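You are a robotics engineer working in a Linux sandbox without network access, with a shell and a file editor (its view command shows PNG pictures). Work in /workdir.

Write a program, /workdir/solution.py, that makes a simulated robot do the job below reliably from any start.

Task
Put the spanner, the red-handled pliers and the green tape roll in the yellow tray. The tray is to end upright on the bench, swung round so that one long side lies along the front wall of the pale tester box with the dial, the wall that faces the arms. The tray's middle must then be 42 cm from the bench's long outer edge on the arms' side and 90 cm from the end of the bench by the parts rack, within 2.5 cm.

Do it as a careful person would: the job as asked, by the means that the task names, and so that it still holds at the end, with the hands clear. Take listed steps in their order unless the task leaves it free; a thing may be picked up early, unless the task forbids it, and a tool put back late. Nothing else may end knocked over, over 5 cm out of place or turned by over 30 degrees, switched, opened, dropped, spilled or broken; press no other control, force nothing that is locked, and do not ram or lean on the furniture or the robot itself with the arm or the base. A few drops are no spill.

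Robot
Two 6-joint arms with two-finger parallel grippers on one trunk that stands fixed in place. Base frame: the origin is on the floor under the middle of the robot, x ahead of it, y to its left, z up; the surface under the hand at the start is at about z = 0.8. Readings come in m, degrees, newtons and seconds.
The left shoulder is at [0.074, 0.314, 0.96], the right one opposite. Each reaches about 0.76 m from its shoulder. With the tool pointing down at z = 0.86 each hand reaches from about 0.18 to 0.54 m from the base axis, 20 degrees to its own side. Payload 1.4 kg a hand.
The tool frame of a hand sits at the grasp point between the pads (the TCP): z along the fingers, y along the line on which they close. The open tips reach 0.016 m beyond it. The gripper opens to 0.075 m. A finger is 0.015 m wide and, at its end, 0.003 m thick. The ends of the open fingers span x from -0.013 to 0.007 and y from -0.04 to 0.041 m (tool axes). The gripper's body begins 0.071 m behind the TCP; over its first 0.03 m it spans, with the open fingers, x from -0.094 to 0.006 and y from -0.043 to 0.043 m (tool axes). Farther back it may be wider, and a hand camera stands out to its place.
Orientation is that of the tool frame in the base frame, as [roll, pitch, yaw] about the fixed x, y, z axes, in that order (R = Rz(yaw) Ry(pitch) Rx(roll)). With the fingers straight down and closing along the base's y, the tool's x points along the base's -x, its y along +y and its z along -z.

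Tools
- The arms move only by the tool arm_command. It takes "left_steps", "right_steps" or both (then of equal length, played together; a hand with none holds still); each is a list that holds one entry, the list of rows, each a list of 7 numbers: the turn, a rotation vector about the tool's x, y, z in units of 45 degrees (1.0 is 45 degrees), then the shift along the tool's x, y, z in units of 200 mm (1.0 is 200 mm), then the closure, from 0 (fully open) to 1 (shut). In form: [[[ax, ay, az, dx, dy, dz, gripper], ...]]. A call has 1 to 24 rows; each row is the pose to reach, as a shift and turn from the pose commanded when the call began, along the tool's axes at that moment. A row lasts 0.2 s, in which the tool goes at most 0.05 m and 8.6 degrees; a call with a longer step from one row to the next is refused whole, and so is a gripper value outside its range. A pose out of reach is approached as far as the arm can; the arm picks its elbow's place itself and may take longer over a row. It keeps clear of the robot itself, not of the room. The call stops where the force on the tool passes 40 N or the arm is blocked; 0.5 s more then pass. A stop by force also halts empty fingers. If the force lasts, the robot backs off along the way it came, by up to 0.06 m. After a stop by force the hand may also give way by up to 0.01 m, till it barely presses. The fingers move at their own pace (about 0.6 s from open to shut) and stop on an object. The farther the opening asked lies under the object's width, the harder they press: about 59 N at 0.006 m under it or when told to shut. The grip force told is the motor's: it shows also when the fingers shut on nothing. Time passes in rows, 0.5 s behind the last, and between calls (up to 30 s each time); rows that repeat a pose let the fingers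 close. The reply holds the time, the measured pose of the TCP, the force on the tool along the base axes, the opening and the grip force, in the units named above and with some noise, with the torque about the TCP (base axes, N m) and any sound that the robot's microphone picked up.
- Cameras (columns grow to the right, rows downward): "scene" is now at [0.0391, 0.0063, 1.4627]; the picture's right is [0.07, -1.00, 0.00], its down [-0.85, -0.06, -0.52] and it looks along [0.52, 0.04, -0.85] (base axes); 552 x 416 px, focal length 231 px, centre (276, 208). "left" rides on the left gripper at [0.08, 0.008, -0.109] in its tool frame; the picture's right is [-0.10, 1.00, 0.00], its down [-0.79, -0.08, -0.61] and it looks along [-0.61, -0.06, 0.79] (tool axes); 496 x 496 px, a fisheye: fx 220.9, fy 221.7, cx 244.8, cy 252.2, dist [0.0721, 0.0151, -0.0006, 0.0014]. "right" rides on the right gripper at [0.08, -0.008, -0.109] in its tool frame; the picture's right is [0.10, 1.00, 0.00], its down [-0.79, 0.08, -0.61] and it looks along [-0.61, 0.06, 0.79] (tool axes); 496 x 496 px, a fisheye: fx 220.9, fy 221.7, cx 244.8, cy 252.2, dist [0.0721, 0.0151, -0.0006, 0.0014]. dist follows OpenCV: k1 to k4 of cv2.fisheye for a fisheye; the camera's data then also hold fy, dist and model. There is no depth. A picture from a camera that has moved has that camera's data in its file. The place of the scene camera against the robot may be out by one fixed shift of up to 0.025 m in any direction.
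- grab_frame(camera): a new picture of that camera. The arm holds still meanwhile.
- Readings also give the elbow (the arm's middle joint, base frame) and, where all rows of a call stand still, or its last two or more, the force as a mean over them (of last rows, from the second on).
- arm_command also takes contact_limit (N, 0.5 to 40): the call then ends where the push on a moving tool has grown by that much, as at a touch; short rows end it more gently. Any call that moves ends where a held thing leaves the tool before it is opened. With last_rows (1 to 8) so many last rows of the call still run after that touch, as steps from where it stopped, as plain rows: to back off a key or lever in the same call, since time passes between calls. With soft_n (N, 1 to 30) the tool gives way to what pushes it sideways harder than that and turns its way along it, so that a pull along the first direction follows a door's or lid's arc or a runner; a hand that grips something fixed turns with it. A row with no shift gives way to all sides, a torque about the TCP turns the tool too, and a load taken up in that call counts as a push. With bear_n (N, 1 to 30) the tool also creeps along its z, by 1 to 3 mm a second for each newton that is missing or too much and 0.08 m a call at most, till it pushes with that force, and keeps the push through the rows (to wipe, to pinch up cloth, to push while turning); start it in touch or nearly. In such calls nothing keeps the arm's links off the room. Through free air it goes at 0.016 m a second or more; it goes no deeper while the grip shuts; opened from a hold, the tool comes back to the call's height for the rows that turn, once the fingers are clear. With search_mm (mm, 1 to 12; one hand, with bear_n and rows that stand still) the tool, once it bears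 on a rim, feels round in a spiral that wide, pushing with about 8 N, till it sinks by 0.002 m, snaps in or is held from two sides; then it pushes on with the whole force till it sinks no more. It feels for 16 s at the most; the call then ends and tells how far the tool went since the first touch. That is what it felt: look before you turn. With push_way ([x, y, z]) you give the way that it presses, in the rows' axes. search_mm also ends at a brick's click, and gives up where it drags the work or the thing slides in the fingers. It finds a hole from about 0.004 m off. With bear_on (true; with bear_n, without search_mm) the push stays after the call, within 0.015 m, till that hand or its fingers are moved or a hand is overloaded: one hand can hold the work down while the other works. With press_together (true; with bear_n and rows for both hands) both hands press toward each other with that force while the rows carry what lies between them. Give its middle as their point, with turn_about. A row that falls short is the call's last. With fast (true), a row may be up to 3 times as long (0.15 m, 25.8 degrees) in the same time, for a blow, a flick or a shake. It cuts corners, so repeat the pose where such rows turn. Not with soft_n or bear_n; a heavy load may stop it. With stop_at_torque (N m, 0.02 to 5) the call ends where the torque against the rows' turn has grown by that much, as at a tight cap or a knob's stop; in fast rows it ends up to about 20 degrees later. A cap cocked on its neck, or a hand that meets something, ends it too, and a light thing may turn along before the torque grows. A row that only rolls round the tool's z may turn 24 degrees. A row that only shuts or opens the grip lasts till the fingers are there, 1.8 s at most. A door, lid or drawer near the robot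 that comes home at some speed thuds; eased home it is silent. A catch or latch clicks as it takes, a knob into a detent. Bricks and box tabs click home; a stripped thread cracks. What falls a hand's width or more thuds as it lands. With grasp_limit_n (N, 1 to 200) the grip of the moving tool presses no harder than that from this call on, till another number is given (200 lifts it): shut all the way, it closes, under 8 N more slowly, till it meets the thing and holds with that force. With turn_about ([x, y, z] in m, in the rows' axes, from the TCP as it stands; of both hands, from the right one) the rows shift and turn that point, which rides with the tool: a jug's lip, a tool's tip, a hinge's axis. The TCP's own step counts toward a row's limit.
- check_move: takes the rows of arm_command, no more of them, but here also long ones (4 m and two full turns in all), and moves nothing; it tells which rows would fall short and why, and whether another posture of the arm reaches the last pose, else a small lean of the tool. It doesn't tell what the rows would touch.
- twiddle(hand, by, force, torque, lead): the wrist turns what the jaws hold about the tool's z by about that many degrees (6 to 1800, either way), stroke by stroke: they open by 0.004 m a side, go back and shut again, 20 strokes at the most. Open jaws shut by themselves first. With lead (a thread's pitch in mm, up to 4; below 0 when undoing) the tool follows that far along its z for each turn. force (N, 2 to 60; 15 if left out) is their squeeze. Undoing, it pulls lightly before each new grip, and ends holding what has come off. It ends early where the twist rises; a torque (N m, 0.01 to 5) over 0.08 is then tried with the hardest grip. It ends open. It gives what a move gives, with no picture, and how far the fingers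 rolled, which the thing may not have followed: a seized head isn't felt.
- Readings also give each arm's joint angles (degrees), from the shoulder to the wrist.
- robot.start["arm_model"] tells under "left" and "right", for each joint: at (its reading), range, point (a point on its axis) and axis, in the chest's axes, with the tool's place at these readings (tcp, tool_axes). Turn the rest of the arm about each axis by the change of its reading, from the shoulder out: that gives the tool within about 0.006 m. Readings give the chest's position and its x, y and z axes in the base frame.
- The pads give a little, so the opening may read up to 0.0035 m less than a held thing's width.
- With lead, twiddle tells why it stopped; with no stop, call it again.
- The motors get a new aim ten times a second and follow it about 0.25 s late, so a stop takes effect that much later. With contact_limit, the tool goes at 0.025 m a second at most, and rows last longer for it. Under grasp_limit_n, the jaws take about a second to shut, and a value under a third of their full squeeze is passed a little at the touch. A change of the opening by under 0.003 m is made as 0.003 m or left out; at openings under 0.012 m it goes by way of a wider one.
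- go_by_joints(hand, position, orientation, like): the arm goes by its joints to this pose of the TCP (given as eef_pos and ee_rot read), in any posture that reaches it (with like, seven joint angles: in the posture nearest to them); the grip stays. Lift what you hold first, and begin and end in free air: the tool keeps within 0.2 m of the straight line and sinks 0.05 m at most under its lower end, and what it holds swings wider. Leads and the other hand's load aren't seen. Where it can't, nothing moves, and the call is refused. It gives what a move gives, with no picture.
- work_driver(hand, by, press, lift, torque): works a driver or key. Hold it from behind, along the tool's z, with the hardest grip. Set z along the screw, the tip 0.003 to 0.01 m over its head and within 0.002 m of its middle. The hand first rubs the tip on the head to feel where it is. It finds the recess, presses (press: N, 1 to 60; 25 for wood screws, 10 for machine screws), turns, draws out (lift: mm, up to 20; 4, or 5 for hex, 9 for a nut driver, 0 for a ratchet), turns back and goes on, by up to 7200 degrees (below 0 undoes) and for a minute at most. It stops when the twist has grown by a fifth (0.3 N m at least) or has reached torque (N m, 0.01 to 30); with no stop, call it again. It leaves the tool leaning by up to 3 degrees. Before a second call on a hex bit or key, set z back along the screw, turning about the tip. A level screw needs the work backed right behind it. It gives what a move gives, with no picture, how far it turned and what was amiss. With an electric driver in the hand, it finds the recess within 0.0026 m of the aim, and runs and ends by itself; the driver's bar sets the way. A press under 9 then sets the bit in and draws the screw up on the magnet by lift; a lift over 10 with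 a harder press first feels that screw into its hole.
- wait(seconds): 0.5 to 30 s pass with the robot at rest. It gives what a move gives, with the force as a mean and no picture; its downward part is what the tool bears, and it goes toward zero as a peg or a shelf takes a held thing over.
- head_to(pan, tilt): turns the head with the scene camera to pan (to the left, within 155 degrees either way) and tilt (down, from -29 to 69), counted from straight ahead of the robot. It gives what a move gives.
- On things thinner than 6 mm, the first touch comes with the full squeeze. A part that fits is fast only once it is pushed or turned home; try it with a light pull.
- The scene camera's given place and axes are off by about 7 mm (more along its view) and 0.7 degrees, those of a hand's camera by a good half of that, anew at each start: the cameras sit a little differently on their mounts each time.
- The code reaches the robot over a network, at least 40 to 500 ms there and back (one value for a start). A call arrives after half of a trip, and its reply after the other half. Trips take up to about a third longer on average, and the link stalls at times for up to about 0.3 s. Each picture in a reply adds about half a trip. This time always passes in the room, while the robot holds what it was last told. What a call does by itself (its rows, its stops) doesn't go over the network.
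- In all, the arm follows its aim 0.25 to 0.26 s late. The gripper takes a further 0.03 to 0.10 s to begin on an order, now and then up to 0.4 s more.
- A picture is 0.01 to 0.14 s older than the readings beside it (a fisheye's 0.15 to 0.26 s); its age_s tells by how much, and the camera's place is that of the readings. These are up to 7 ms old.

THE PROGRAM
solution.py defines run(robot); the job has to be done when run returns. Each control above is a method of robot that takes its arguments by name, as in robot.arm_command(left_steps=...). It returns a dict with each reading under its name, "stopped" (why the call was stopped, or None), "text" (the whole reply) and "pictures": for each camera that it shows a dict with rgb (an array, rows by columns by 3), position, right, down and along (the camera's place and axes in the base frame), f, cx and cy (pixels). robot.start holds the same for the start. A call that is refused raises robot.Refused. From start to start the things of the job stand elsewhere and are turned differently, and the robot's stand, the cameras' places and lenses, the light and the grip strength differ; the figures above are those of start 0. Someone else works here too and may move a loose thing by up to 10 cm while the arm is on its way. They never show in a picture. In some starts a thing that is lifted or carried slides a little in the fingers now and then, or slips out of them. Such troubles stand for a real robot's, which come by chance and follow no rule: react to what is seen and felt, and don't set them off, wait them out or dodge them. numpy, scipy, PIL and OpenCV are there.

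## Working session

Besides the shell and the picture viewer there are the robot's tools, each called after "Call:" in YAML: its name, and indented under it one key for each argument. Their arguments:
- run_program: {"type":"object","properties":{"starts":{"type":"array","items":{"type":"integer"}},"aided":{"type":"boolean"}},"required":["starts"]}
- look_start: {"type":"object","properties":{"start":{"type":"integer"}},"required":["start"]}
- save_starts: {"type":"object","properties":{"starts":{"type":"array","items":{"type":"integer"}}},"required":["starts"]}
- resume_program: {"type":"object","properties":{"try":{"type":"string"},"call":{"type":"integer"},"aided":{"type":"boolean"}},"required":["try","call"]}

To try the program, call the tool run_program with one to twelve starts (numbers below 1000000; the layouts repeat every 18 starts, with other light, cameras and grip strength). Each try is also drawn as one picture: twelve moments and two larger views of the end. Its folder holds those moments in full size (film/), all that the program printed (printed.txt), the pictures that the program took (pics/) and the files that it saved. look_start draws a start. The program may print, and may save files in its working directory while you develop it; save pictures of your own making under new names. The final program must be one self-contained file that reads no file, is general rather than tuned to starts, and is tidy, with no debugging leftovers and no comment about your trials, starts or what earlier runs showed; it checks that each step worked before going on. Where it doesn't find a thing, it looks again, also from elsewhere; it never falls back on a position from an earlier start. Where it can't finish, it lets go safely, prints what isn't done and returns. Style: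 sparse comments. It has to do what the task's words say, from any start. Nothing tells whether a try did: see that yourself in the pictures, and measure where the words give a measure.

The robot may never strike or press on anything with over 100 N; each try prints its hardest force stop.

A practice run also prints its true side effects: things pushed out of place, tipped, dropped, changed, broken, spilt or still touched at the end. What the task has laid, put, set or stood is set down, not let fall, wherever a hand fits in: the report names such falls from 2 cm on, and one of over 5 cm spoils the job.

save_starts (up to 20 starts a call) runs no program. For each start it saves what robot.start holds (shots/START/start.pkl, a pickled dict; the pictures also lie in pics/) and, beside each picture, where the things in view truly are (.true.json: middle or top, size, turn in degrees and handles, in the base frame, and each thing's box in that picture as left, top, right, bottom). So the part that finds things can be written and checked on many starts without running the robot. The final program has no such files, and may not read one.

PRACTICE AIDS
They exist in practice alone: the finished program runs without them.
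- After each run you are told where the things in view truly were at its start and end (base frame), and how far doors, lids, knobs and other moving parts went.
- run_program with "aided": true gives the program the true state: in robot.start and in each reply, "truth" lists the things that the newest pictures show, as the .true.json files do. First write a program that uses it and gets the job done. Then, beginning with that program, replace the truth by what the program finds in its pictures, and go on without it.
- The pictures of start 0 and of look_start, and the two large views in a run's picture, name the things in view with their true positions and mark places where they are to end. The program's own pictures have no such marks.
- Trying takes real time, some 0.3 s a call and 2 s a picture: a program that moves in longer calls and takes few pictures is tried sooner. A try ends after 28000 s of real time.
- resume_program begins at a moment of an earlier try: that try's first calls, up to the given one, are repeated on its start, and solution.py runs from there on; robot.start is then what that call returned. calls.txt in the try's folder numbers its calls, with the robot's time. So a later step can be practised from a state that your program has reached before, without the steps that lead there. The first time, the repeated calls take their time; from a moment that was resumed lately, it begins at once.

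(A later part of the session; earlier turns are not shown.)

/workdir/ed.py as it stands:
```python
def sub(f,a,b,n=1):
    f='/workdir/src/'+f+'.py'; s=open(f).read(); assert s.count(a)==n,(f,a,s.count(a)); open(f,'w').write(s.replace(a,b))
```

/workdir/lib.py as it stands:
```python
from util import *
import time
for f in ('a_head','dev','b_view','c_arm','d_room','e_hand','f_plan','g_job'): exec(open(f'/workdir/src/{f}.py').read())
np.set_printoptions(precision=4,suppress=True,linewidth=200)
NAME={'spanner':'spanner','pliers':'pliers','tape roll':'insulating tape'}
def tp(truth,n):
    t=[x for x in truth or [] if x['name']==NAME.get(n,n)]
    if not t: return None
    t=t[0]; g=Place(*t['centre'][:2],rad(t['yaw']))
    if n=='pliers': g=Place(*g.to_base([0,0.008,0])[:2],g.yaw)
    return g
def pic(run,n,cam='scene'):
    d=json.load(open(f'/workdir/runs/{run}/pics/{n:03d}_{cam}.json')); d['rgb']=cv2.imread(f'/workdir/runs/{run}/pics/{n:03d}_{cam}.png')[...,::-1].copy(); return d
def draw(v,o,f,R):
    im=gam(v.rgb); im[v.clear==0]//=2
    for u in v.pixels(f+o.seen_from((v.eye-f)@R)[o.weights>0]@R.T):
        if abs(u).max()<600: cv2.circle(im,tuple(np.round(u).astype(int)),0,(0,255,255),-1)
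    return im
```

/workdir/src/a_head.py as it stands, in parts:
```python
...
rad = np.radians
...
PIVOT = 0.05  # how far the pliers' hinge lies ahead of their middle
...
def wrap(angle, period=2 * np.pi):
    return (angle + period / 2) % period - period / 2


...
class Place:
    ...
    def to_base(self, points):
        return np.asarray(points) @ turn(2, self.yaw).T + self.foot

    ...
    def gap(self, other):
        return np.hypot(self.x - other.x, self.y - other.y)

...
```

```bash
cd /workdir && cat src/e_hand.py src/f_plan.py
```

```text
# ---------------------------------------------------------------- the hand's shape and camera

MIRROR = np.array([1, -1, 1])


def hand_spheres(opening, load=None):
    """Rows of (x, y, z, radius) in the tool frame that cover the hand and what it holds."""
    g = opening / 2
    half = np.array([(-0.003, g + 0.002, 0.012, 0.005), (0.0, g + 0.003, -0.008, 0.006), (-0.028, g + 0.003, -0.008, 0.006),
                     *[(x, g + 0.007, -0.03, 0.008) for x in (-0.002, -0.025, -0.048)],
                     *[(x, g + 0.011, -0.056, 0.013) for x in (-0.007, -0.03, -0.052, -0.075)],
                     *[(x, y, -0.085, 0.016) for x in (-0.01, -0.032, -0.056, -0.078) for y in (0.011, 0.033)]])
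    middle = [(-0.044, 0, -0.12, 0.033), (-0.044, 0, -0.15, 0.033), (0.08, 0, -0.109, 0.018), (0.05, 0, -0.12, 0.012), (0.015, 0, -0.125, 0.012)]
    return np.vstack([half, half * [*MIRROR, 1], middle] + ([] if load is None else [load]))


def finger_edges(opening):
    """Points on the fingers' outlines as their camera sees them, and outward normals."""
    z = np.linspace(0.015, -0.05, 14)
    inner = np.linspace([0.002, 0, 0.014], [-0.04, -0.002, -0.04], 14)
    outer = np.c_[np.interp(-z, [-0.016, 0], [0.004, 0.006]), np.interp(-z, [-0.016, 0.015, 0.05], [0.002, 0.007, 0.022]), z]
    points = np.vstack([inner, outer]) + [0, opening / 2, 0]
    normals = np.outer(np.repeat([-1, 1], 14), [0, 1, 0])
    return np.vstack([points, points * MIRROR]), np.vstack([normals, normals * MIRROR])


def without_hand(view, p, R, opening):
    finger = np.vstack([finger_edges(opening)[0][:28], mesh([0.006, -0.02], opening / 2 + np.array([0, 0.026]), [-0.075]).reshape(-1, 3)])
    body = mesh([-0.094, -0.02, 0.008], np.linspace(-0.048, 0.048, 5), [-0.062, -0.1, -0.19]).reshape(-1, 3)
    return view.without(np.any([view.covered(p + part @ R.T, 4) for part in (finger, finger * MIRROR, body)], 0))


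class HandCamera:
    """Learns from the fingers in its pictures how the camera really sits."""
    SHIFTS = mesh(*[np.linspace(-0.01, 0.01, 21)] * 3).reshape(-1, 3)

    def __init__(self):
        self.evidence = -500 * np.sum(self.SHIFTS**2, 1)

    def view(self, picture, p, R, opening):
        view = View(picture)
        if opening > 0.03:
            points, normals = finger_edges(opening)
            grey = np.log(view.rgb.max(2) + 8)
            outside, inside = (sample(grey, view.pixels(p + (points + side * normals - self.SHIFTS[:, None]) @ R.T))
                               for side in (0.0012, -0.0012))
            self.evidence = self.evidence + np.tanh((outside - inside) / 0.15).mean(1)
        view.eye = view.eye + R @ self.SHIFTS[np.argmax(self.evidence)]
        return without_hand(view, p, R, opening)


# ---------------------------------------------------------------- planning

PAD = np.array([-0.002, 0.0, 0.010])


@dataclass
class Pose:
    hand: str
    p: np.ndarray
    R: np.ndarray
    cost: float = 0.0

    def carried(self, old, new):
        """The same pose relative to a thing that has gone from old to new."""
        return Pose(self.hand, new.to_base(old.to_own(self.p)), turn(2, new.yaw - old.yaw) @ self.R, self.cost)


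def lack(value, wanted):
    return (np.maximum(wanted - value, 0) / 0.01)**2


def crowding(gap):
    return lack(gap, 0.03) + 4 * lack(gap, 0.02)


def apply(R, points):
    return points @ np.swapaxes(R, -1, -2)


def room_round(room, hand, p, R, spheres, but=None):
    """The least gap that hand and forearm leave at each pose."""
    joints = links(hand, inverse(hand, p, R)[0])[0]
    arm = between(np.eye(4)[1:], 9) @ joints
    points = np.concatenate([p[..., None, :] + apply(R, spheres[:, :3]), arm], -2)
    return np.min(room.clearance(points, but) - np.r_[spheres[:, 3], np.full(9, 0.04)], -1)


def best_from_above(room, hand, p, R, cost, spheres, but=None):
    """Of these poses, the one that is easiest to reach and to come straight down to."""
    cost = cost + sum(lack(inverse(hand, p + rise * UP, R)[1], 0.02) for rise in (0, 0.03))
    keep = np.argsort(cost)[:2500]
    p, R = p[keep], R[keep]
    gap = np.min([room_round(room, hand, p + rise * UP, R, spheres, but) for rise in (0, 0.025, 0.05, 0.08)], 0)
    cost = cost[keep] + crowding(gap)
    k = np.argmin(cost)
    return Pose(hand, p[k], R[k], cost[k])


def load_of(thing, place, grasp):
    return np.c_[(place.to_base(thing.centres()) - grasp.p) @ grasp.R, np.minimum(thing.discs[:, 1], 0.03)]


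def plan_grasp(room, thing, place, contents, failed):
    """The grasp that suits both the thing's place and its place in the tray, unlike those that have failed there."""
    turns = rad(np.arange(0, 360, 15 if thing is TAPE else 180))
    yaw, roll, rank = mesh(place.yaw + turns, rad([0, 7, -7, 14, -14]), np.arange(len(thing.spots))).reshape(-1, 3).T
    spots = place.to_base(np.outer(np.take(thing.spots, rank.astype(int)) + 0.7 * PIVOT * place.spread, [1, 0, 0]))
    tips = mesh([0.005, -0.013], np.array([-0.5, 0.5]) * thing.width, [TIP]).reshape(-1, 3)
    options = []
    for hand, pitch in itertools.product(SIDE, rad([-10, 0, 8, 16, 24, 32, 40])):
        R = grip_axes(yaw, pitch, roll)
        p = spots - R @ PAD
        p[:, 2] = place.z - apply(R, tips)[..., 2].min(1)
        cost = 2 * abs(pitch) + (pitch / rad(34))**4 + (0.5 + 25 * thing.width) * (roll / rad(7))**2 + 0.6 * rank
        cost += 0.5 * abs(inverse(hand, p, R)[0][:, 5]) + 30 * max(-SIDE[hand] * place.y, 0)
        for old in failed:
            if np.linalg.norm(old.p - place.foot) < 0.06:
                cost += 12 * np.exp(-(Rotation.from_matrix(old.R.T @ R).magnitude() / rad(20))**2)
        options.append(best_from_above(room, hand, p, R, cost, hand_spheres(thing.opening), thing))
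    options = [grasp for grasp in options if grasp.cost < min(other.cost for other in options) + 15]
    return min(options, key=lambda grasp: grasp.cost + plan_release(room, thing, place, grasp, contents).cost)


def plan_release(room, thing, place, grasp, contents):
    """Where in the tray to lay a thing taken from place."""
    x, y, yaw, lean = mesh(np.arange(-0.08, 0.081, 0.01), np.arange(-0.05, 0.051, 0.0125), rad(np.arange(0, 360, 10)),
                           rad([0, 7, 14, 22])).reshape(-1, 4).T
    discs = np.stack([x, y], 1)[:, None] + thing.discs[:, :1] * np.stack([np.cos(yaw), np.sin(yaw)], 1)[:, None]
    margin = np.min(TRAY_FOOT - abs(discs) - thing.discs[:, 1:], (1, 2))
    overlap = contents.taken.query(discs)[0] < thing.discs[:, 1] + 0.004
    cost = lack(margin, 0.025) + 3 * np.mean(overlap, 1) + (lean / rad(9))**2 * (0.4 if thing is TAPE else 1)
    x, y, yaw, lean, cost = (column[margin > 0.008] for column in (x, y, yaw, lean, cost))
    middle = room.tray.to_base(np.c_[x, y, np.full(len(x), TRAY_FLOOR)])
    out = np.arctan2(*(middle - shoulder(grasp.hand)).T[1::-1])
    change = turn(2, out) @ turn(1, -lean) @ turn(2, room.tray.yaw + yaw - place.yaw - out)
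    spheres = hand_spheres(thing.width + 0.015, load_of(thing, place, grasp))
    return best_from_above(room, grasp.hand, middle + change @ (grasp.p - place.foot), change @ grasp.R, cost, spheres, thing)


def plan_route(room, hand, start, goal, spheres, loaded, but):
    """Joint angles to pass on a short way that keeps clear of everything, and keeps a load low over the bench."""
    def stops(q):
        p, R = forward(hand, q)
        spots = [np.array([*(p[:2] - back * turn(2, q[0])[:2, 0]), z]) for back in (0, 0.06) for z in (0.96, 1.0, 1.06, 1.14)]
        return [q, *(lean_to_reach(hand, spot, R) for spot in spots), folded(hand, np.degrees(q[0]) * SIDE[hand])]

    def cost(vias):
        p, R = forward(hand, between(vias, 37))
        steps = np.linalg.norm(np.diff(p + R @ WRIST_IN_TOOL, axis=0), axis=1) + np.linalg.norm(np.diff(p, axis=0), axis=1)
        lowest = np.min(apply(R, spheres[:, :3])[..., 2] + p[:, 2:], 1) - BENCH_Z
        gap = np.minimum(room_round(room, hand, p, R, spheres, but), lowest)
        risk = lack(gap, 0.045) + loaded * (0.1 * lack(room.bench.inland(p), 0.1) + 0.02 * lack(BENCH_Z + 0.15, p[:, 2]))
        return np.sum(steps * (1 + risk[1:] + risk[:-1]))

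    return min(([start, a, b, goal] for a in stops(start) for b in stops(goal)), key=cost)[1:]


def plan_shift(room, thing, grasp):
    """A place for the tray that is in easy reach and leaves this grasp room; None if the tray may stay."""
    spheres, swing = hand_spheres(thing.opening), room.bench.swing
    hand = grasp.p + spheres[:, :3] @ grasp.R.T + np.array([0, 0.025, 0.05])[:, None, None] * UP
    walls = np.vstack([TRAY.points, TRAY.points + 0.95 * TRAY.drop])

    def hindrance(tray):
        return crowding(np.min(tray_distance(tray.to_own(hand)) - spheres[:, 3]) - 0.005) + (tray.gap(swing) / 0.05)**2

    def cost(tray):
        passing = room.clearance(np.array([room.tray.toward(tray, share).to_base(walls) for share in (0.4, 0.7, 1)]), TRAY)
        return hindrance(tray) + np.mean(crowding(passing.min(1))) + ((tray.yaw - room.tray.yaw) / rad(30))**2

    offsets = mesh(np.arange(-0.06, 0.081, 0.02), np.arange(-0.06, 0.061, 0.015), rad([-30, -15, 0, 15, 30])).reshape(-1, 3)
    best = min((Place(swing.x + x, swing.y + y, swing.yaw + yaw) for x, y, yaw in offsets), key=cost)
    note("shift", now_cost=round(hindrance(room.tray), 1), best_cost=round(cost(best), 1), then=round(hindrance(best), 1), best=best)  #D
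    return best if cost(best) < hindrance(room.tray) - 7 else None


def plan_slide(tray, bench):
    """The tray's way: to the swing spot, round, and up to the wall."""
    goal, swing = bench.goal, bench.swing
    off = goal.to_own(tray.foot)
    if abs(off[0]) < 0.03 and abs(wrap(tray.yaw - goal.yaw)) < rad(8):
        return [Place(*goal.to_base([0, min(off[1], -0.02), 0])[:2], goal.yaw), goal]
    return [Place(swing.x, swing.y, tray.yaw), swing, goal]


def plan_wall_grip(room, way):
    """A pinch on the right end wall of the tray that the right hand can keep all the way."""
    along, pitch = mesh(np.arange(-0.06, 0.041, 0.01), rad(np.arange(20, 51, 5))).reshape(-1, 2).T
    slope = np.arctan2(TRAY_RIM[0] - TRAY_FOOT[0], TRAY_HEIGHT)
    height = TRAY_HEIGHT - 0.024
    p = np.c_[np.full(len(along), TRAY_FOOT[0] + height * np.tan(slope) - 0.0015), along, np.full(len(along), height)]
    R = grip_axes(np.pi / 2, pitch, slope)
    cost = lack(TRAY_RIM[1] + along - 0.024 * np.tan(pitch), 0.04)
    cost += sum(lack(inverse("right", stop.to_base(p), turn(2, stop.yaw) @ R)[1], 0.03) for stop in way)
    return best_from_above(room, "right", room.tray.to_base(p), turn(2, room.tray.yaw) @ R, cost, hand_spheres(OPEN)[-5:])
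```

```bash
cd /workdir && cat src/g_job.py src/dev.py build.py
```

```text
# ---------------------------------------------------------------- the job

HEAD_POSES = (12, 52), (17, 48), (8, 55), (22, 52)
PARKED = {"left": folded("left", 70), "right": folded("right", 50)}
LOOKOUTS = ("left", Place(0.44, 0.25)), ("left", Place(0.44, 0.5)), ("right", Place(0.46, -0.16))
TRIES = 5


def match(view, thing, about, extent, yaws):
    """The best fit of the thing's outline in a hand camera's view: its place, its score and the share borne out."""
    rough, _ = view.search(thing.outlines[::2], Place(*view.onto(about.foot, BENCH_Z)[:2]), (extent, extent), yaws)
    guess, score = max((view.search(thing.outlines, Place(*view.onto(rough.foot, z)[:2], z=z), (0.02, 0.02), rough.yaw + rad([-3, 0, 3]))
                        for z in BENCH_Z + np.arange(-0.008, 0.017, 0.004)), key=lambda found: found[1])
    outline = next(outline for outline in thing.outlines if outline.spread == guess.spread)
    foot, R, support = view.fit(outline, guess, 0.005, 0.004, 0.03)
    note("sight", name=thing.name, foot=foot, R=R, score=score, support=support, extent=extent, eye=view.eye, spread=guess.spread)  #D
    return Place(*foot[:2], about.yaw if thing is TAPE else heading(R), foot[2], guess.spread), score, support


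def locate(view, thing, about, extent):
    """The thing's place in a hand camera's view, or None; it is sought first just where it is expected."""
    if thing is SPANNER:
        view = view.without(ndimage.binary_dilation(view.tint("red")[1] > 0.3, disc(3)))
    found = [match(view, thing, about, 0.025, about.yaw + rad(np.arange(-12, 13, 2)))]
    if found[0][2] < 0.75:
        found.append(match(view, thing, about, extent, thing.yaws))
    place, score, support = max(found, key=lambda each: each[1] + each[2])
    least = 0.35 if thing is not SPANNER and score > 0.65 else 0.6
    return place if score > 0.4 and support > least else None


class Job:
    def __init__(self, robot):
        self.robot, self.arms = robot, Arms(robot)
        self.cameras = {hand: HandCamera() for hand in SIDE}
        self.bench = self.room = self.contents = None
        self.held = None  # (thing, where it lay, grasp)
        self.wanted, self.refuted, self.failed = list(THINGS), {}, []
        self.tray_placed = False

    # ---- looking

    def picture(self, camera):
        reply = self.robot.grab_frame(camera=camera)
        note("shot", cam=camera, pic=reply["pictures"][camera], now=self.arms.now, truth=reply.get("truth"))  #D
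        return reply["pictures"][camera]

    def hand_view(self, hand):
        self.arms.now = self.robot.wait(seconds=0.5)
        return self.cameras[hand].view(self.picture(hand), *self.arms.pose(hand), self.arms.width(hand))

    def overlook(self, hand, spot):
        out = unit((spot.foot - shoulder(hand)) * [1, 1, 0])
        q = np.array([lean_to_reach(hand, spot.foot - 0.04 * out + height * UP, grip_axes(np.arctan2(out[1], out[0])))
                      for height in (0.2, 0.25, 0.3)])
        gap = room_round(self.room, hand, *forward(hand, q), hand_spheres(OPEN))
        self.go(hand, q[np.argmax(np.minimum(gap, 0.03))])
        return self.hand_view(hand)

    def survey(self):
        self.tray_placed = False
        self.park()
        self.room = Room(self.bench, self.picture("scene"), self.wanted)
        self.tray_placed = self.tray_error(self.bench.goal) < 0.012

    def track_tray(self):
        """Bring the tray's place up to date while an arm hides part of it; returns how far it has gone."""
        old = self.room.tray
        view = self.bench.corrected(self.picture("scene"))
        for hand in SIDE:
            view = without_hand(view, *self.arms.pose(hand), self.arms.width(hand))
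        foot, R = find_tray(view, old, (0.2, 0.2), old.yaw + rad(np.arange(-40, 41, 4)))
        self.room.tray = Place(*foot[:2], old.yaw + wrap(heading(R) - old.yaw, np.pi))
        return self.tray_error(old)

    def read_tray(self, view):
        """Note what lies in the tray; returns the tray's pose as that hand camera sees it."""
        tray = self.room.tray
        foot, R = find_tray(view, tray, (0.06, 0.06), tray.yaw + rad(np.arange(-8, 9, 2)), 0.012, 0.05)
        self.contents = Contents(view, foot, R)
        return foot, R

    def tick_off(self, hand):
        self.read_tray(self.overlook(hand, self.room.tray))
        self.wanted = [thing for thing in self.wanted if thing not in self.contents.things]

    def calibrate(self, pan, tilt):
        """Level the scene camera by the bench, and shift it till it sees the tray where a hand camera does."""
        self.arms.now = self.robot.head_to(pan=pan, tilt=tilt)
        self.bench = Bench(self.picture("scene"))
        self.survey()
        for _ in range(4):
            tray = self.room.tray
            view, p = self.overlook("left", tray), self.arms.pose("left")[0]
            self.park()
            if self.track_tray() < 0.008:
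                foot, R = self.read_tray(view)
                seen = p + Rotation.from_rotvec(np.cross(R[:, 2], UP)).apply(foot - p)
                note("align", shift=seen - tray.foot, raw=foot - tray.foot)  #D
                self.bench.move((seen - tray.foot)[:2])
                return
        raise Trouble("the tray does not stay still")

    def find(self, thing):
        """Where the scene picture shows the thing; failing that, where a look round with the hands does."""
        place, refuted = self.room.places.pop(thing, None), self.refuted.pop(thing, None)
        if place and not (refuted and refuted.gap(place) < 0.04):
            return place
        for hand, spot in LOOKOUTS:
            view = self.overlook(hand, spot)
            view.clear *= self.bench.inland(view.ground()) > 0
            place = locate(view.without(view.covered(self.room.tray.to_base(TRAY_HULL), 2)), thing, spot, 0.26)
            if place:
                return replace(place, z=BENCH_Z)
        raise Trouble(f"no sight of the {thing.name}")

    def sight(self, grasp, thing, expected):
        place = locate(self.hand_view(grasp.hand), thing, expected, 0.14)
        if not place:
            self.refuted[thing] = expected
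            self.give_up(grasp, f"the hand camera does not show the {thing.name}")
        return place

    # ---- moving

    def fold_up(self):
        """Draw both arms in from their starting poses, the right one by way of the open middle of the bench."""
        goals = {}
        for hand, side in SIDE.items():
            p, R = self.arms.pose(hand)
            up = lean_to_reach(hand, p + 0.08 * UP, R)
            outward = -30 if hand == "right" else np.degrees(up[0])
            goals[hand] = [up, np.r_[rad(outward * side), up[1:]], folded(hand, outward), PARKED[hand]]
        self.check(self.arms.swing(goals))

    @staticmethod
    def check(stopped):
        if stopped:
            raise Trouble(f"a move was stopped: {stopped}")

    def go(self, hand, q, but=None):
        """Take a hand to these joint angles, with the other one parked."""
        for other in SIDE.keys() - {hand}:
            self.park_hand(other)
        self.route(hand, q, but)

    def route(self, hand, q, but=None):
        spheres = hand_spheres(self.arms.width(hand), load_of(*self.held) if self.held else None)
        self.check(self.arms.swing({hand: plan_route(self.room, hand, self.arms.joints(hand), q, spheres, bool(self.held), but)}))

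    def travel(self, pose, height, but=None):
        self.go(pose.hand, lean_to_reach(pose.hand, pose.p + height * UP, pose.R), but)

    def straight(self, hand, p, R, **options):
        return self.arms.line(hand, *forward(hand, lean_to_reach(hand, p, R)), **options)

    def rise(self, hand, height=0.14):
        """Straight up, and again if the soft joints leave the hand short of that height over the bench."""
        top = np.array([*self.arms.pose(hand)[0][:2], BENCH_Z + height])
        for _ in range(3):
            p, R = self.arms.pose(hand)
            if p[2] < top[2] - 0.012:
                self.check(self.straight(hand, top, R, step=0.02))

    def lower(self, pose, touch):
        """Creep down to the pose, or with touch till the hand bears on something; returns how far over the pose it is."""
        hand = pose.hand
        for _ in range(12):
            p, R = self.arms.pose(hand)
            over = p[2] - pose.p[2]
            if over < (-0.03 if touch else 0.02):
                break
            count = int(np.clip((over - (0 if touch else 0.008)) / CREEP, 4, 14))
            if over > 0.012:
                aim, axes = forward(hand, lean_to_reach(hand, pose.p + max(over - count * CREEP, 0) * UP, pose.R))
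                stopped = self.arms.creep(hand, count, (aim - p) * [1, 1, 0], axes)
            else:
                stopped = self.arms.creep(hand, count, np.zeros(3), R)
            if stopped or p[2] - self.arms.pose(hand)[0][2] < 0.003:
                return self.arms.pose(hand)[0][2] - pose.p[2]
        if not touch:
            self.check(self.straight(hand, pose.p, pose.R, step=0.008))
        return self.arms.pose(hand)[0][2] - pose.p[2]

    def park_hand(self, hand):
        if abs(self.arms.joints(hand) - PARKED[hand]).max() > rad(12):
            self.rise(hand, 0.13)
            self.route(hand, PARKED[hand])

    def park(self):
        for hand in SIDE:
            self.park_hand(hand)

    # ---- loading

    def holds(self, hand, thing):
        return 0.5 * thing.width < self.arms.width(hand) < thing.width + 0.012

    def approach(self, thing, place):
        for may_shift in (True, True, False):
            self.room.add(thing, place)
            grasp = plan_grasp(self.room, thing, place, self.contents, self.failed)
            note("grasp", name=thing.name, grasp=vars(grasp))  #D
            aside = may_shift and plan_shift(self.room, thing, grasp)
            if not aside:
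                break
            self.slide_tray(aside)
            self.survey()
        self.arms.grip(grasp.hand, thing.opening)
        self.travel(grasp, 0.11, thing)
        return grasp

    def aim(self, thing):
        """Bring the open fingers close over the thing, looking on the way; returns its place and the grasp."""
        place = self.find(thing)
        grasp = self.approach(thing, place)
        for _ in range(8):
            seen = self.sight(grasp, thing, place)
            if seen.gap(place) > 0.03 or max(abs(wrap(seen.yaw - place.yaw)), abs(seen.spread - place.spread)) > rad(14):
                self.rise(grasp.hand, 0.12)
                self.track_tray()
                place, grasp = seen, self.approach(thing, seen)
                continue
            place, grasp = seen, grasp.carried(place, seen)
            p = self.arms.pose(grasp.hand)[0]
            if p[2] - grasp.p[2] < thing.hover + 0.02 and np.hypot(*(grasp.p - p)[:2]) < 0.005:
                break
            if self.lower(Pose(grasp.hand, grasp.p + thing.hover * UP, grasp.R), touch=False) > 0.02:
                self.give_up(grasp, f"something is in the way of the {thing.name}")
        return place, grasp

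    def give_up(self, grasp, reason):
        self.failed.append(grasp)
        raise Trouble(reason)

    def pick(self, thing):
        place, grasp = self.aim(thing)
        hand = grasp.hand
        if self.lower(grasp, touch=True) + min(place.z - BENCH_Z, 0) > 0.01:
            self.give_up(grasp, f"the fingers did not get down beside the {thing.name}")
        seen = locate(self.hand_view(hand), thing, place, 0.12)
        if seen and seen.gap(place) > 0.03:
            self.give_up(grasp, f"the {thing.name} did not stay between the fingers")
        self.arms.grip(hand, 0)
        if not self.holds(hand, thing):
            self.give_up(grasp, f"the fingers missed the {thing.name}")
        p, R = self.arms.pose(hand)
        self.held = thing, Place(place.x, place.y, place.yaw), Pose(hand, np.array([*p[:2], grasp.p[2] - place.z + BENCH_Z]), R)
        self.rise(hand)

    def put(self):
        thing, place, grasp = self.held
        for _ in range(4):
            release = plan_release(self.room, thing, place, grasp, self.contents)
            note("release", name=thing.name, grasp=vars(release))  #D
            self.travel(release, 0.13, thing)
            self.check(self.straight(grasp.hand, release.p + 0.12 * UP, release.R))
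            down = self.track_tray() < 0.008 and self.holds(grasp.hand, thing) and self.lower(release, touch=True) < 0.035
            if not self.holds(grasp.hand, thing):
                raise Trouble(f"the fingers lost the {thing.name}")
            if down and self.track_tray() < 0.02:
                self.let_go()
                return
            self.rise(grasp.hand)
        raise Trouble(f"the {thing.name} would not go down into the tray")

    def let_go(self):
        hand, self.held = self.held[2].hand, None
        self.arms.grip(hand, self.arms.width(hand) + 0.016)
        self.rise(hand)

    def load(self, thing, again):
        if again:
            self.tick_off("left")
        if thing in self.wanted:
            self.pick(thing)
            hand = self.held[2].hand
            self.put()
            self.tick_off(hand)
        if thing in self.wanted:
            raise Trouble(f"no sight of the {thing.name} in the tray")

    # ---- the tray

    def tray_error(self, target):
        return self.room.tray.gap(target) + 0.15 * abs(wrap(self.room.tray.yaw - target.yaw))

    def slide_tray(self, aside=None):
        """Pinch the tray's wall and slide the tray to its goal, or aside."""
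        hand = "right"
        self.arms.grip(hand, 0.06)
        for _ in range(4):
            way = [aside] if aside else plan_slide(self.room.tray, self.bench)
            grip = plan_wall_grip(self.room, way)
            note("wallgrip", grasp=vars(grip))  #D
            self.travel(grip, 0.08)
            self.check(self.straight(hand, grip.p + 0.065 * UP, grip.R))
            if self.track_tray() < 0.008:
                break
        else:
            raise Trouble("the tray does not stay still")
        if self.lower(grip, touch=False) > 0.015 or not 0.001 < self.arms.grip(hand, 0) < 0.009:
            raise Trouble("the fingers missed the tray's wall")
        self.track_tray()
        for target in way:
            for _ in range(8):
                tray = self.room.tray
                if self.tray_error(target) < (0.005 if target is way[-1] else 0.012):
                    break
                share = min(1, 0.07 / self.tray_error(target), 0.7 if target is way[-1] and tray.gap(target) > 0.02 else 1)
                step = tray.toward(target, share)
                aim = Pose(hand, *self.arms.pose(hand)).carried(tray, step)
                self.check(self.arms.line(hand, aim.p, aim.R, step=0.008))
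                self.track_tray()
                note("slide", step=vars(step), tray=vars(self.room.tray))  #D
                if self.tray_error(step) > 0.03:
                    raise Trouble("the tray does not follow the hand")
        self.free_hands()

    # ---- all of it

    def free_hands(self):
        """Lay back what a hand still holds, and get the hands open and off the bench."""
        if self.held and self.holds(self.held[2].hand, self.held[0]):
            thing, _, grasp = self.held
            with suppress(Trouble):
                self.rise(grasp.hand)
                self.travel(grasp, 0.11, thing)
            with suppress(Trouble):
                self.lower(grasp, touch=True)
                self.let_go()
        self.held = None
        for hand in SIDE:
            with suppress(Trouble):
                if self.arms.closure[hand] == 1:
                    self.arms.grip(hand, self.arms.width(hand) + 0.03)
                self.rise(hand)

    def attempt(self, step, *args):
        try:
            step(*args)
        except Trouble as trouble:
            print(f"Setback: {trouble}.")
            note("trouble", text=str(trouble))  #D
            self.free_hands()
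            return False
        return True

    def work(self):
        if not any(self.attempt(self.fold_up) for _ in range(3)):
            return
        if not any(self.attempt(self.calibrate, *head) for head in HEAD_POSES):
            return
        tries = Counter()
        while any(self.attempt(self.survey) for _ in range(3)):
            thing = min((thing for thing in self.wanted if tries[thing] < TRIES), key=lambda thing: tries[thing] // 2, default=None)
            if thing:
                self.attempt(self.load, thing, tries[thing] > 0)
            elif not self.tray_placed and tries["tray"] < TRIES:
                self.attempt(self.slide_tray)
            else:
                return
            tries[thing or "tray"] += 1


def run(robot):
    job = Job(robot)
    try:  #D
        job.work()  #D
    finally:  #D
        dump()  #D
    job.work()  #F
    for thing in job.wanted:
        print(f"Not done: putting the {thing.name} in the tray.")
    if not job.tray_placed:
        print("Not done: setting the tray along the tester box.")
import pickle, time
LOG = []
def note(tag, **k):
    if 'now' in k:
        k['now'] = {a: b for a, b in k['now'].items() if a not in ('pictures', 'arm_model')}
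    k = {a: dict(vars(b)) if type(b).__name__ == 'Place' else b for a, b in k.items()}
    LOG.append(dict(tag=tag, **k))
def dump():
    pickle.dump(LOG, open('log.pkl', 'wb'))
import sys,re
final=len(sys.argv)>1
parts=['a_head']+([] if final else ['dev'])+['b_view','c_arm','d_room','e_hand','f_plan','g_job']
s=''.join(open(f'/workdir/src/{p}.py').read() for p in parts)
drop,keep=('#D','  #F') if final else ('#F',None)
s=''.join(l for l in s.splitlines(True) if not l.rstrip().endswith(drop))
if final: s=s.replace('  #F\n','\n')
open('/workdir/solution.py','w').write(s); compile(s,'s','exec'); print(len(s.splitlines()),'lines')
```

```bash
cd /workdir && ls runs | tail -30 && cat show.py && python3 show.py 019_start46 | head -120
```

```text
014_start10
014_start12
014_start20
014_start33
014_start35
014_start6
014_start9
015_start21
015_start23
015_start25
015_start39
015_start41
016_start41
017_start26
017_start27
017_start28
017_start30
017_start31
017_start32
017_start83
018_start112
018_start130
018_start148
018_start45
018_start46
018_start48
018_start50
018_start53
018_start94
019_start46
from lib import *
import sys
def ypr(R):
    M=R@turn(1,-np.pi); y=np.arctan2(-M[0,1],M[1,1]); N=turn(2,-y)@M
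    return '(%d %d %d)'%tuple(np.degrees([y,np.arctan2(-N[0,2],N[0,0]),np.arcsin(N[2,1])]).round())
def f3(a): return '['+' '.join('%.3f'%x for x in a)+']'
def show(run,lo=0,hi=9999,moves=True):
    prev=None;T=None;k=-1
    for i,e in enumerate(log(run)):
        t=e['tag']; o=None
        if t=='move':
            n=e['now']
            h=max(SIDE,key=lambda h:(np.abs(np.array(n[h+'_eef_pos'])-prev[h+'_eef_pos']).sum()+abs(n[h+'_width']-prev[h+'_width'])) if prev else 0); prev=n
            x=[l for l in n['text'].split('\n') if any(w in l for w in('reach','sound','hear','left the','slip'))]
            if moves or n['stopped'] or x: o='%.0fs %s n%d %s %s w%.4f F%s %s %s %s'%(n['time_s'],h[0],e['n'],f3(n[h+'_eef_pos']),ypr(Rotation.from_euler('xyz',n[h+'_ee_rot'],degrees=True).as_matrix()),n[h+'_width'],np.round(n[h+'_force']).astype(int).tolist(),'B' if 'bear_n' in e['options'] else '',(n['stopped'] or '')[:60],' '.join(x)[:120])
        elif t=='shot':
            T=e['truth']; k+=1
            if moves: o='shot#%d %s'%(k,e['cam'])
        elif t=='tray':
            g=tp(T,'parts tray')
            if moves or e['support']<0.5: o='tray %s %.0f s%.2f q%.2f'%(f3(e['foot']),np.degrees(heading(e['R'])),e['score'],e['support'])+(' true %s %.0f'%(f3(g.foot[:2]),np.degrees(g.yaw)) if g else '')
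        elif t=='scene':
            if e['score']>0.33: o='scene %s %s %.0f s%.2f'%(e['name'],f3(list(e['place'].values())[:2]),np.degrees(e['place']['yaw']),e['score'])
        elif t=='sight':
            g=tp(T,e['name']); o='sight#%d %s %s %.0f s%.2f q%.2f e%.2f'%(k,e['name'],f3(e['foot']),np.degrees(heading(e['R'])),e['score'],e['support'],e['extent'])+(' sp%.0f'%np.degrees(e['spread']) if e.get('spread') else '')+(' true %s %.0f'%(f3(g.foot[:2]),np.degrees(g.yaw)) if g else '')
        elif 'grasp' in e:
            g=e['grasp']; o='%s %s %s %s c%.1f'%(t.upper(),g['hand'],f3(g['p']),ypr(g['R']),g['cost'])
        else: o=t+' '+' '.join('%s=%s'%(a,f3(b.values()) if isinstance(b,dict) else f3(b) if isinstance(b,np.ndarray) else b) for a,b in e.items() if a!='tag')
        if o and lo<=i<hi: print(i,o)
def shots(run): return [e for e in log(run) if e['tag']=='shot']
if __name__=='__main__':
    a=sys.argv; show(a[1],int(a[2]) if len(a)>2 else 0,int(a[3]) if len(a)>3 else 9999,len(a)<5)
0 162s l n24 [0.111 0.451 1.079] (71 24 0) w0.0745 F[-2, 0, 1]   
1 165s r n14 [0.165 -0.424 1.076] (-49 23 0) w0.0750 F[2, 2, -1]   
2 shot#0 scene
3 tray [0.519 0.073 0.812] 115 s0.95 q1.00
4 tray [0.526 0.073 0.816] 116 s0.94 q1.00
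5 shot#1 scene
6 tray [0.526 0.073 0.800] 116 s0.97 q1.00
7 scene tape roll [0.384 -0.196] 0 s0.95
8 scene pliers [0.428 0.290] 4 s0.90
9 scene spanner [0.294 0.570] 92 s0.39
10 196s l n24 [0.345 0.161 1.088] (-26 21 1) w0.0745 F[-5, 2, -4]   
11 198s l n8 [0.490 0.091 1.002] (-26 20 0) w0.0745 F[-2, 0, -1]   
12 shot#2 left
13 206s l n24 [0.193 0.393 1.074] (34 23 0) w0.0745 F[0, -1, -1]   
14 208s l n8 [0.116 0.452 1.074] (70 23 0) w0.0745 F[2, -1, 0]   
15 shot#3 scene
16 tray [0.526 0.073 0.800] -64 s0.97 q1.00
17 tray [0.516 0.067 0.800] -68 s0.90 q0.92
18 contents seen=1.0 area=[28.920 0.000 0.000]
19 align shift=[-0.007 -0.004 -0.000] raw=[-0.010 -0.006 -0.000]
20 shot#4 scene
21 tray [0.518 0.069 0.800] 116 s0.96 q1.00
22 scene tape roll [0.378 -0.200] 0 s0.94
23 scene pliers [0.420 0.286] 4 s0.91
24 scene spanner [0.286 0.566] 92 s0.37
25 GRASP left [0.286 0.565 0.817] (92 8 0) c0.6
26 shift now_cost=0.0 best_cost=0.5 then=0.3 best=[0.497 0.048 -1.037 0.800 0.000]
27 234s l n3 [0.116 0.452 1.075] (70 23 0) w0.0446 F[0, 0, -2]   
28 237s l n11 [0.284 0.562 0.928] (92 8 0) w0.0446 F[-5, -4, -2]   
29 shot#5 left
30 sight#5 spanner [0.313 0.536 0.792] 87 s0.38 q0.34 e0.03
31 sight#5 spanner [0.313 0.557 0.808] -93 s0.38 q0.34 e0.14
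32 trouble text=the hand camera does not show the spanner
33 241s l n2 [0.286 0.565 0.939] (92 8 -1) w0.0446 F[-3, -2, -3]   
34 244s l n11 [0.119 0.454 1.077] (71 24 1) w0.0446 F[1, 1, 0]   
35 shot#6 scene
36 tray [0.518 0.069 0.800] 116 s0.96 q1.00
37 scene tape roll [0.378 -0.200] 0 s0.95
38 scene pliers [0.420 0.286] 4 s0.91
39 scene spanner [0.286 0.570] 92 s0.37
40 272s l n24 [0.336 0.156 1.093] (-27 21 0) w0.0446 F[-3, 0, -3]   
41 275s l n8 [0.479 0.081 1.006] (-27 20 0) w0.0446 F[-1, -1, 0]   
42 shot#7 left
43 tray [0.518 0.065 0.799] -68 s0.87 q0.90
44 contents seen=1.0 area=[29.280 0.000 0.000]
45 282s l n24 [0.191 0.393 1.074] (35 23 0) w0.0446 F[0, 0, 1]   
46 284s l n8 [0.118 0.450 1.075] (70 23 1) w0.0446 F[0, -1, -3]   
47 shot#8 scene
48 tray [0.518 0.069 0.800] 116 s0.96 q1.00
49 scene tape roll [0.378 -0.200] 0 s0.94
50 scene pliers [0.420 0.286] 4 s0.91
51 GRASP left [0.418 0.286 0.817] (4 16 0) c2.3
52 shift now_cost=3.5 best_cost=0.5 then=0.3 best=[0.497 0.048 -1.298 0.800 0.000]
53 306s l n3 [0.118 0.451 1.075] (70 23 1) w0.0745 F[0, 0, -2]   
54 310s l n17 [0.415 0.290 0.925] (4 16 0) w0.0745 F[-8, 0, -2]   
55 shot#9 left
56 sight#9 pliers [0.425 0.284 0.804] -1 s0.95 q1.00 e0.03 sp24
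57 316s l n13 [0.428 0.287 0.889] (-1 17 0) w0.0745 F[1, 1, 3] B  
58 317s l n4 [0.423 0.285 0.875] (-1 16 0) w0.0745 F[1, 0, 1]   
59 shot#10 left
60 sight#10 pliers [0.425 0.283 0.804] -1 s0.94 q0.99 e0.03 sp24
61 323s l n14 [0.423 0.283 0.833] (-1 16 0) w0.0745 F[0, 1, 2] B  
62 325s l n4 [0.423 0.283 0.828] (-1 16 0) w0.0745 F[1, 1, 5] B  
63 326s l n4 [0.423 0.283 0.828] (-1 16 0) w0.0745 F[-2, 0, 5] B  
64 shot#11 left
65 sight#11 pliers [0.425 0.284 0.805] -1 s0.90 q0.79 e0.03 sp24
66 330s l n3 [0.422 0.283 0.823] (-1 16 0) w0.0000 F[-1, 0, 2]   
67 trouble text=the fingers missed the pliers
68 332s l n3 [0.422 0.285 0.823] (-1 16 1) w0.0299 F[1, 0, 2]   
69 334s l n9 [0.419 0.284 0.927] (-1 15 0) w0.0299 F[-2, 0, -3]   
70 335s l n2 [0.424 0.284 0.944] (-1 15 0) w0.0299 F[2, -1, 0]   
71 340s l n18 [0.116 0.453 1.078] (70 23 0) w0.0299 F[2, 0, 1]   
72 shot#12 scene
73 tray [0.518 0.069 0.800] 116 s0.96 q1.00
74 scene tape roll [0.378 -0.200] 0 s0.95
75 scene pliers [0.424 0.286] -8 s0.83
76 363s l n24 [0.339 0.156 1.091] (-27 21 -1) w0.0299 F[-5, 2, -5]   
77 365s l n8 [0.478 0.086 1.005] (-27 19 0) w0.0299 F[-3, 1, -1]   
78 shot#13 left
79 tray [0.515 0.065 0.802] -68 s0.86 q0.88
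80 contents seen=1.0 area=[29.200 0.000 0.000]
81 GRASP left [0.431 0.285 0.815] (-8 40 0) c5.9
82 shift now_cost=0.2 best_cost=0.5 then=0.3 best=[0.497 0.048 -1.037 0.800 0.000]
83 370s l n3 [0.481 0.085 1.006] (-27 20 0) w0.0750 F[-6, 3, -3]   
84 373s l n11 [0.432 0.282 0.919] (-8 39 0) w0.0750 F[5, -1, 2]   
85 shot#14 left
86 sight#14 pliers [0.434 0.288 0.804] -13 s0.95 q0.95 e0.03 sp20
87 378s l n12 [0.441 0.286 0.886] (-13 41 0) w0.0750 F[0, 0, 3] B  
88 379s l n3 [0.442 0.287 0.876] (-13 41 0) w0.0750 F[-1, 0, 3]   
89 shot#15 left
90 sight#15 pliers [0.431 0.288 0.808] -14 s0.93 q0.90 e0.03 sp16
91 385s l n14 [0.438 0.287 0.834] (-14 40 0) w0.0750 F[0, 0, 3] B  
92 387s l n4 [0.438 0.287 0.823] (-14 40 0) w0.0750 F[-1, -1, 2] B  
93 388s l n4 [0.437 0.287 0.816] (-14 40 0) w0.0747 F[-3, -1, 7] B  
94 390s l n4 [0.437 0.287 0.816] (-14 40 0) w0.0747 F[-4, -1, 7] B  
95 shot#16 left
96 sight#16 pliers [0.430 0.287 0.800] -15 s0.66 q0.34 e0.03 sp16
97 sight#16 pliers [0.430 0.287 0.800] -15 s0.65 q0.35 e0.12 sp16
98 397s l n3 [0.438 0.286 0.816] (-14 40 0) w0.0481 F[-4, 0, 6]   
99 399s l n9 [0.427 0.285 0.918] (-14 37 -1) w0.0481 F[-3, 1, -6]   
100 401s l n3 [0.438 0.286 0.945] (-14 38 -1) w0.0481 F[-7, -1, -5]   
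101 RELEASE left [0.544 0.053 0.819] (-34 40 0) c1.6
102 405s l n15 [0.544 0.058 0.951] (-35 40 1) w0.0481 F[-8, 5, -4]   
103 406s l n2 [0.547 0.052 0.949] (-34 41 0) w0.0481 F[2, -1, 1]   
104 shot#17 scene
105 tray [0.518 0.069 0.800] -64 s0.79 q0.81
106 409s l n14 [0.544 0.052 0.903] (-35 40 0) w0.0481 F[1, 0, 1] B  
107 413s l n14 [0.545 0.051 0.861] (-34 40 0) w0.0481 F[1, -1, 0] B  
108 416s l n13 [0.550 0.049 0.828] (-34 42 0) w0.0481 F[2, 0, 2] B  
109 418s l n4 [0.551 0.049 0.828] (-34 42 0) w0.0478 F[1, 0, 3] B  
110 shot#18 scene
111 tray [0.519 0.069 0.800] -65 s0.68 q0.70
112 419s l n3 [0.553 0.048 0.829] (-34 43 0) w0.0639 F[0, 0, 3]   
113 422s l n8 [0.550 0.049 0.920] (-34 41 0) w0.0639 F[0, 0, -2]   
114 423s l n3 [0.554 0.047 0.945] (-35 42 0) w0.0639 F[3, -2, -1]   
115 425s l n6 [0.485 0.088 1.007] (-27 20 0) w0.0639 F[4, -1, 3]   
116 shot#19 left
117 tray [0.514 0.065 0.802] -68 s0.91 q0.93
118 contents seen=1.0 area=[31.920 25.960 0.000]
119 432s l n24 [0.189 0.392 1.079] (35 23 1) w0.0639 F[1, -2, -2]   Exception ignored on flushing sys.stdout:
BrokenPipeError: [Errno 32] Broken pipe
```

```bash
cd /workdir && cp -r src src_ctx4 && cat ed.py && python3 - <<'E'
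from ed import sub
sub('f_plan','''    spots = place.to_base(np.outer(np.take(thing.spots, rank.astype(int)) + 0.7 * PIVOT * place.spread, [1, 0, 0]))
''','''    # Handles that lie open fit between the fingers only near their hinge.
    along = np.maximum(np.take(thing.spots, rank.astype(int)), np.interp(place.spread, rad([0, 24]), [-0.03, 0.017]))
    spots = place.to_base(np.outer(along, [1, 0, 0]))
''')
sub('g_job','''            if seen.gap(place) > 0.03 or max(abs(wrap(seen.yaw - place.yaw)), abs(seen.spread - place.spread)) > rad(14):
''','''            if seen.gap(place) > 0.03 or abs(wrap(seen.yaw - place.yaw)) > rad(14) or seen.spread > place.spread + rad(6):
''')
E
python3 build.py
```

```text
def sub(f,a,b,n=1):
    f='/workdir/src/'+f+'.py'; s=open(f).read(); assert s.count(a)==n,(f,a,s.count(a)); open(f,'w').write(s.replace(a,b))
1251 lines
```

Call:
resume_program:
  try: "018_start46"
  call: 59

```text
start 46: the program ran to its end; ended at 505 s after 127 calls; force stops 0; side effects: none; picture: runs/020_start46/film.png
truly, at the start (base frame, m): spanner middle [0.425, 0.447, 0.804], turned -52.0 degrees; parts tray middle [0.52, 0.07, 0.845], turned -65.0 degrees; pliers middle [0.425, 0.321, 0.808], turned -8.0 degrees; insulating tape middle [0.375, -0.197, 0.809], turned -25.0 degrees; long bolt middle [0.418, -0.297, 0.893], turned -86.0 degrees; long bolt middle [0.325, -0.304, 0.893], turned -86.0 degrees; finished motor middle [0.375, -0.347, 0.875], turned -86.0 degrees; motor cover middle [0.375, -0.347, 0.996], turned -86.0 degrees; long bolt middle [0.332, -0.397, 0.893], turned -86.0 degrees; tub at the bench end middle [0.59, -0.17, 0.821], turned -90.0 degrees; long bolt middle [0.32, -0.438, 0.893], turned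 -82.0 degrees; pump cord middle [0.525, -0.352, 1.021]; finished motor middle [0.373, -0.478, 0.875], turned -82.0 degrees; pump cord middle [0.554, -0.517, 0.987]; screw tub middle [0.611, -0.508, 0.817], turned -90.0 degrees; waiting motor's plug middle [0.782, -0.14, 0.812], turned -91.0 degrees
truly, at the end (base frame, m): spanner middle [0.688, 0.069, 0.808], turned 63.0 degrees; parts tray middle [0.693, 0.065, 0.845], turned -90.0 degrees; pliers middle [0.693, 0.051, 0.816], turned -54.0 degrees; insulating tape middle [0.659, 0.001, 0.818], turned -50.0 degrees; bench end top [0.87, 0.32, 0.8], turned -90.0 degrees; long bolt middle [0.32, -0.438, 0.893], turned -82.0 degrees; long bolt middle [0.332, -0.397, 0.893], turned -86.0 degrees; motor cover middle [0.375, -0.347, 0.996], turned -86.0 degrees; motor cover middle [0.373, -0.478, 0.996], turned -82.0 degrees; long bolt middle [0.325, -0.304, 0.893], turned -86.0 degrees; long bolt middle [0.333, -0.531, 0.893], turned -82.0 degrees; long bolt middle [0.321, -0.554, 0.893], turned -93.0 degrees; motor cover middle [0.365, -0.603, 0.996], turned -93.0 degrees; finished motor middle [0.375, -0.347, 0.875], turned -86.0 degrees; finished motor middle [0.373, -0.478, 0.875], turned -82.0 degrees; long bolt middle [0.413, -0.425, 0.893], turned -82.0 degrees
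truly, parts that move: test button slides from 0 (shut) to 4 (open) mm: -0 at the start, -0 to -0 on the way, -0 at the end
Setback: the hand camera does not show the spanner.
```

```bash
cd /workdir && python3 show.py 020_start46 49 100 | cut -c1-140
```

```text
49 tray [0.519 0.068 0.800] 116 s0.96 q1.00
50 scene tape roll [0.378 -0.200] 0 s0.95
51 scene pliers [0.420 0.284] 4 s0.91
52 GRASP left [0.431 0.285 0.817] (4 24 0) c2.3
53 shift now_cost=3.8 best_cost=0.6 then=0.5 best=[0.497 0.032 -1.036 0.800 0.000]
54 322s l n3 [0.115 0.452 1.078] (70 23 1) w0.0745 F[0, 0, 1]   
55 326s l n17 [0.428 0.284 0.928] (4 24 0) w0.0745 F[-6, 1, -2]   
56 shot#9 left
57 sight#9 pliers [0.425 0.284 0.804] -1 s0.95 q1.00 e0.03 sp24
58 331s l n14 [0.442 0.285 0.891] (0 25 0) w0.0745 F[-1, -1, 2] B  
59 333s l n4 [0.437 0.284 0.875] (-1 24 0) w0.0745 F[0, 0, 2]   
60 shot#10 left
61 sight#10 pliers [0.427 0.286 0.804] -1 s0.95 q0.91 e0.03 sp24
62 339s l n14 [0.438 0.285 0.832] (-1 24 0) w0.0745 F[0, 0, 2] B  
63 340s l n4 [0.437 0.286 0.820] (-1 24 0) w0.0745 F[-4, 0, 2] B  
64 342s l n4 [0.437 0.286 0.816] (-1 24 0) w0.0745 F[-1, 0, 5] B  
65 343s l n4 [0.437 0.286 0.816] (-1 24 0) w0.0745 F[-2, 0, 6] B  
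66 shot#11 left
67 sight#11 pliers [0.425 0.286 0.805] 0 s0.81 q0.54 e0.03 sp24
68 sight#11 pliers [0.425 0.286 0.805] 0 s0.77 q0.53 e0.12 sp24
69 350s l n3 [0.439 0.285 0.816] (-1 24 0) w0.0474 F[-3, -1, 6]   
70 353s l n9 [0.432 0.286 0.916] (-1 21 0) w0.0474 F[1, -2, -5]   
71 354s l n3 [0.438 0.285 0.943] (-1 22 0) w0.0474 F[-3, 0, -5]   
72 RELEASE left [0.528 0.061 0.821] (-35 24 0) c1.1
73 358s l n14 [0.530 0.064 0.963] (-34 25 1) w0.0474 F[-8, 4, -4]   
74 359s l n2 [0.528 0.061 0.934] (-35 23 0) w0.0474 F[9, -4, 2]   
75 shot#12 scene
76 tray [0.519 0.069 0.800] -64 s0.78 q0.80
77 363s l n14 [0.528 0.060 0.886] (-35 24 0) w0.0474 F[4, -2, -1] B  
78 366s l n14 [0.530 0.058 0.855] (-35 26 0) w0.0474 F[1, 0, 0] B  
79 369s l n11 [0.531 0.057 0.828] (-35 26 0) w0.0474 F[-8, 3, 0] B  
80 371s l n4 [0.532 0.058 0.828] (-35 26 0) w0.0474 F[0, 1, 2] B  
81 shot#13 scene
82 tray [0.519 0.068 0.800] -65 s0.67 q0.68
83 372s l n3 [0.534 0.057 0.828] (-35 27 0) w0.0633 F[1, 0, 2]   
84 375s l n9 [0.534 0.058 0.927] (-35 25 0) w0.0635 F[-3, 3, -3]   
85 376s l n2 [0.536 0.056 0.950] (-35 27 0) w0.0635 F[-7, 4, -3]   
86 378s l n4 [0.485 0.085 0.993] (-27 18 0) w0.0635 F[7, -2, 3]   
87 shot#14 left
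88 tray [0.515 0.065 0.802] -68 s0.87 q0.89
89 contents seen=1.0 area=[36.560 26.720 0.000]
90 385s l n24 [0.187 0.391 1.077] (35 24 0) w0.0635 F[3, 0, 3]   
91 387s l n8 [0.110 0.448 1.075] (70 23 0) w0.0635 F[0, 0, -2]   
92 shot#15 scene
93 tray [0.519 0.068 0.800] 116 s0.96 q1.00
94 scene tape roll [0.378 -0.200] 0 s0.95
95 GRASP right [0.374 -0.202 0.817] (30 16 0) c0.7
96 shift now_cost=0.0 best_cost=0.5 then=0.3 best=[0.497 0.047 -1.036 0.800 0.000]
97 391s l n3 [0.110 0.448 1.076] (70 23 0) w0.0635 F[1, 0, -1]   
98 396s r n24 [0.363 -0.208 0.947] (28 17 0) w0.0750 F[-5, -2, 0]   
99 397s r n1 [0.373 -0.204 0.930] (29 16 0) w0.0750 F[-1, -1, 1]   
```

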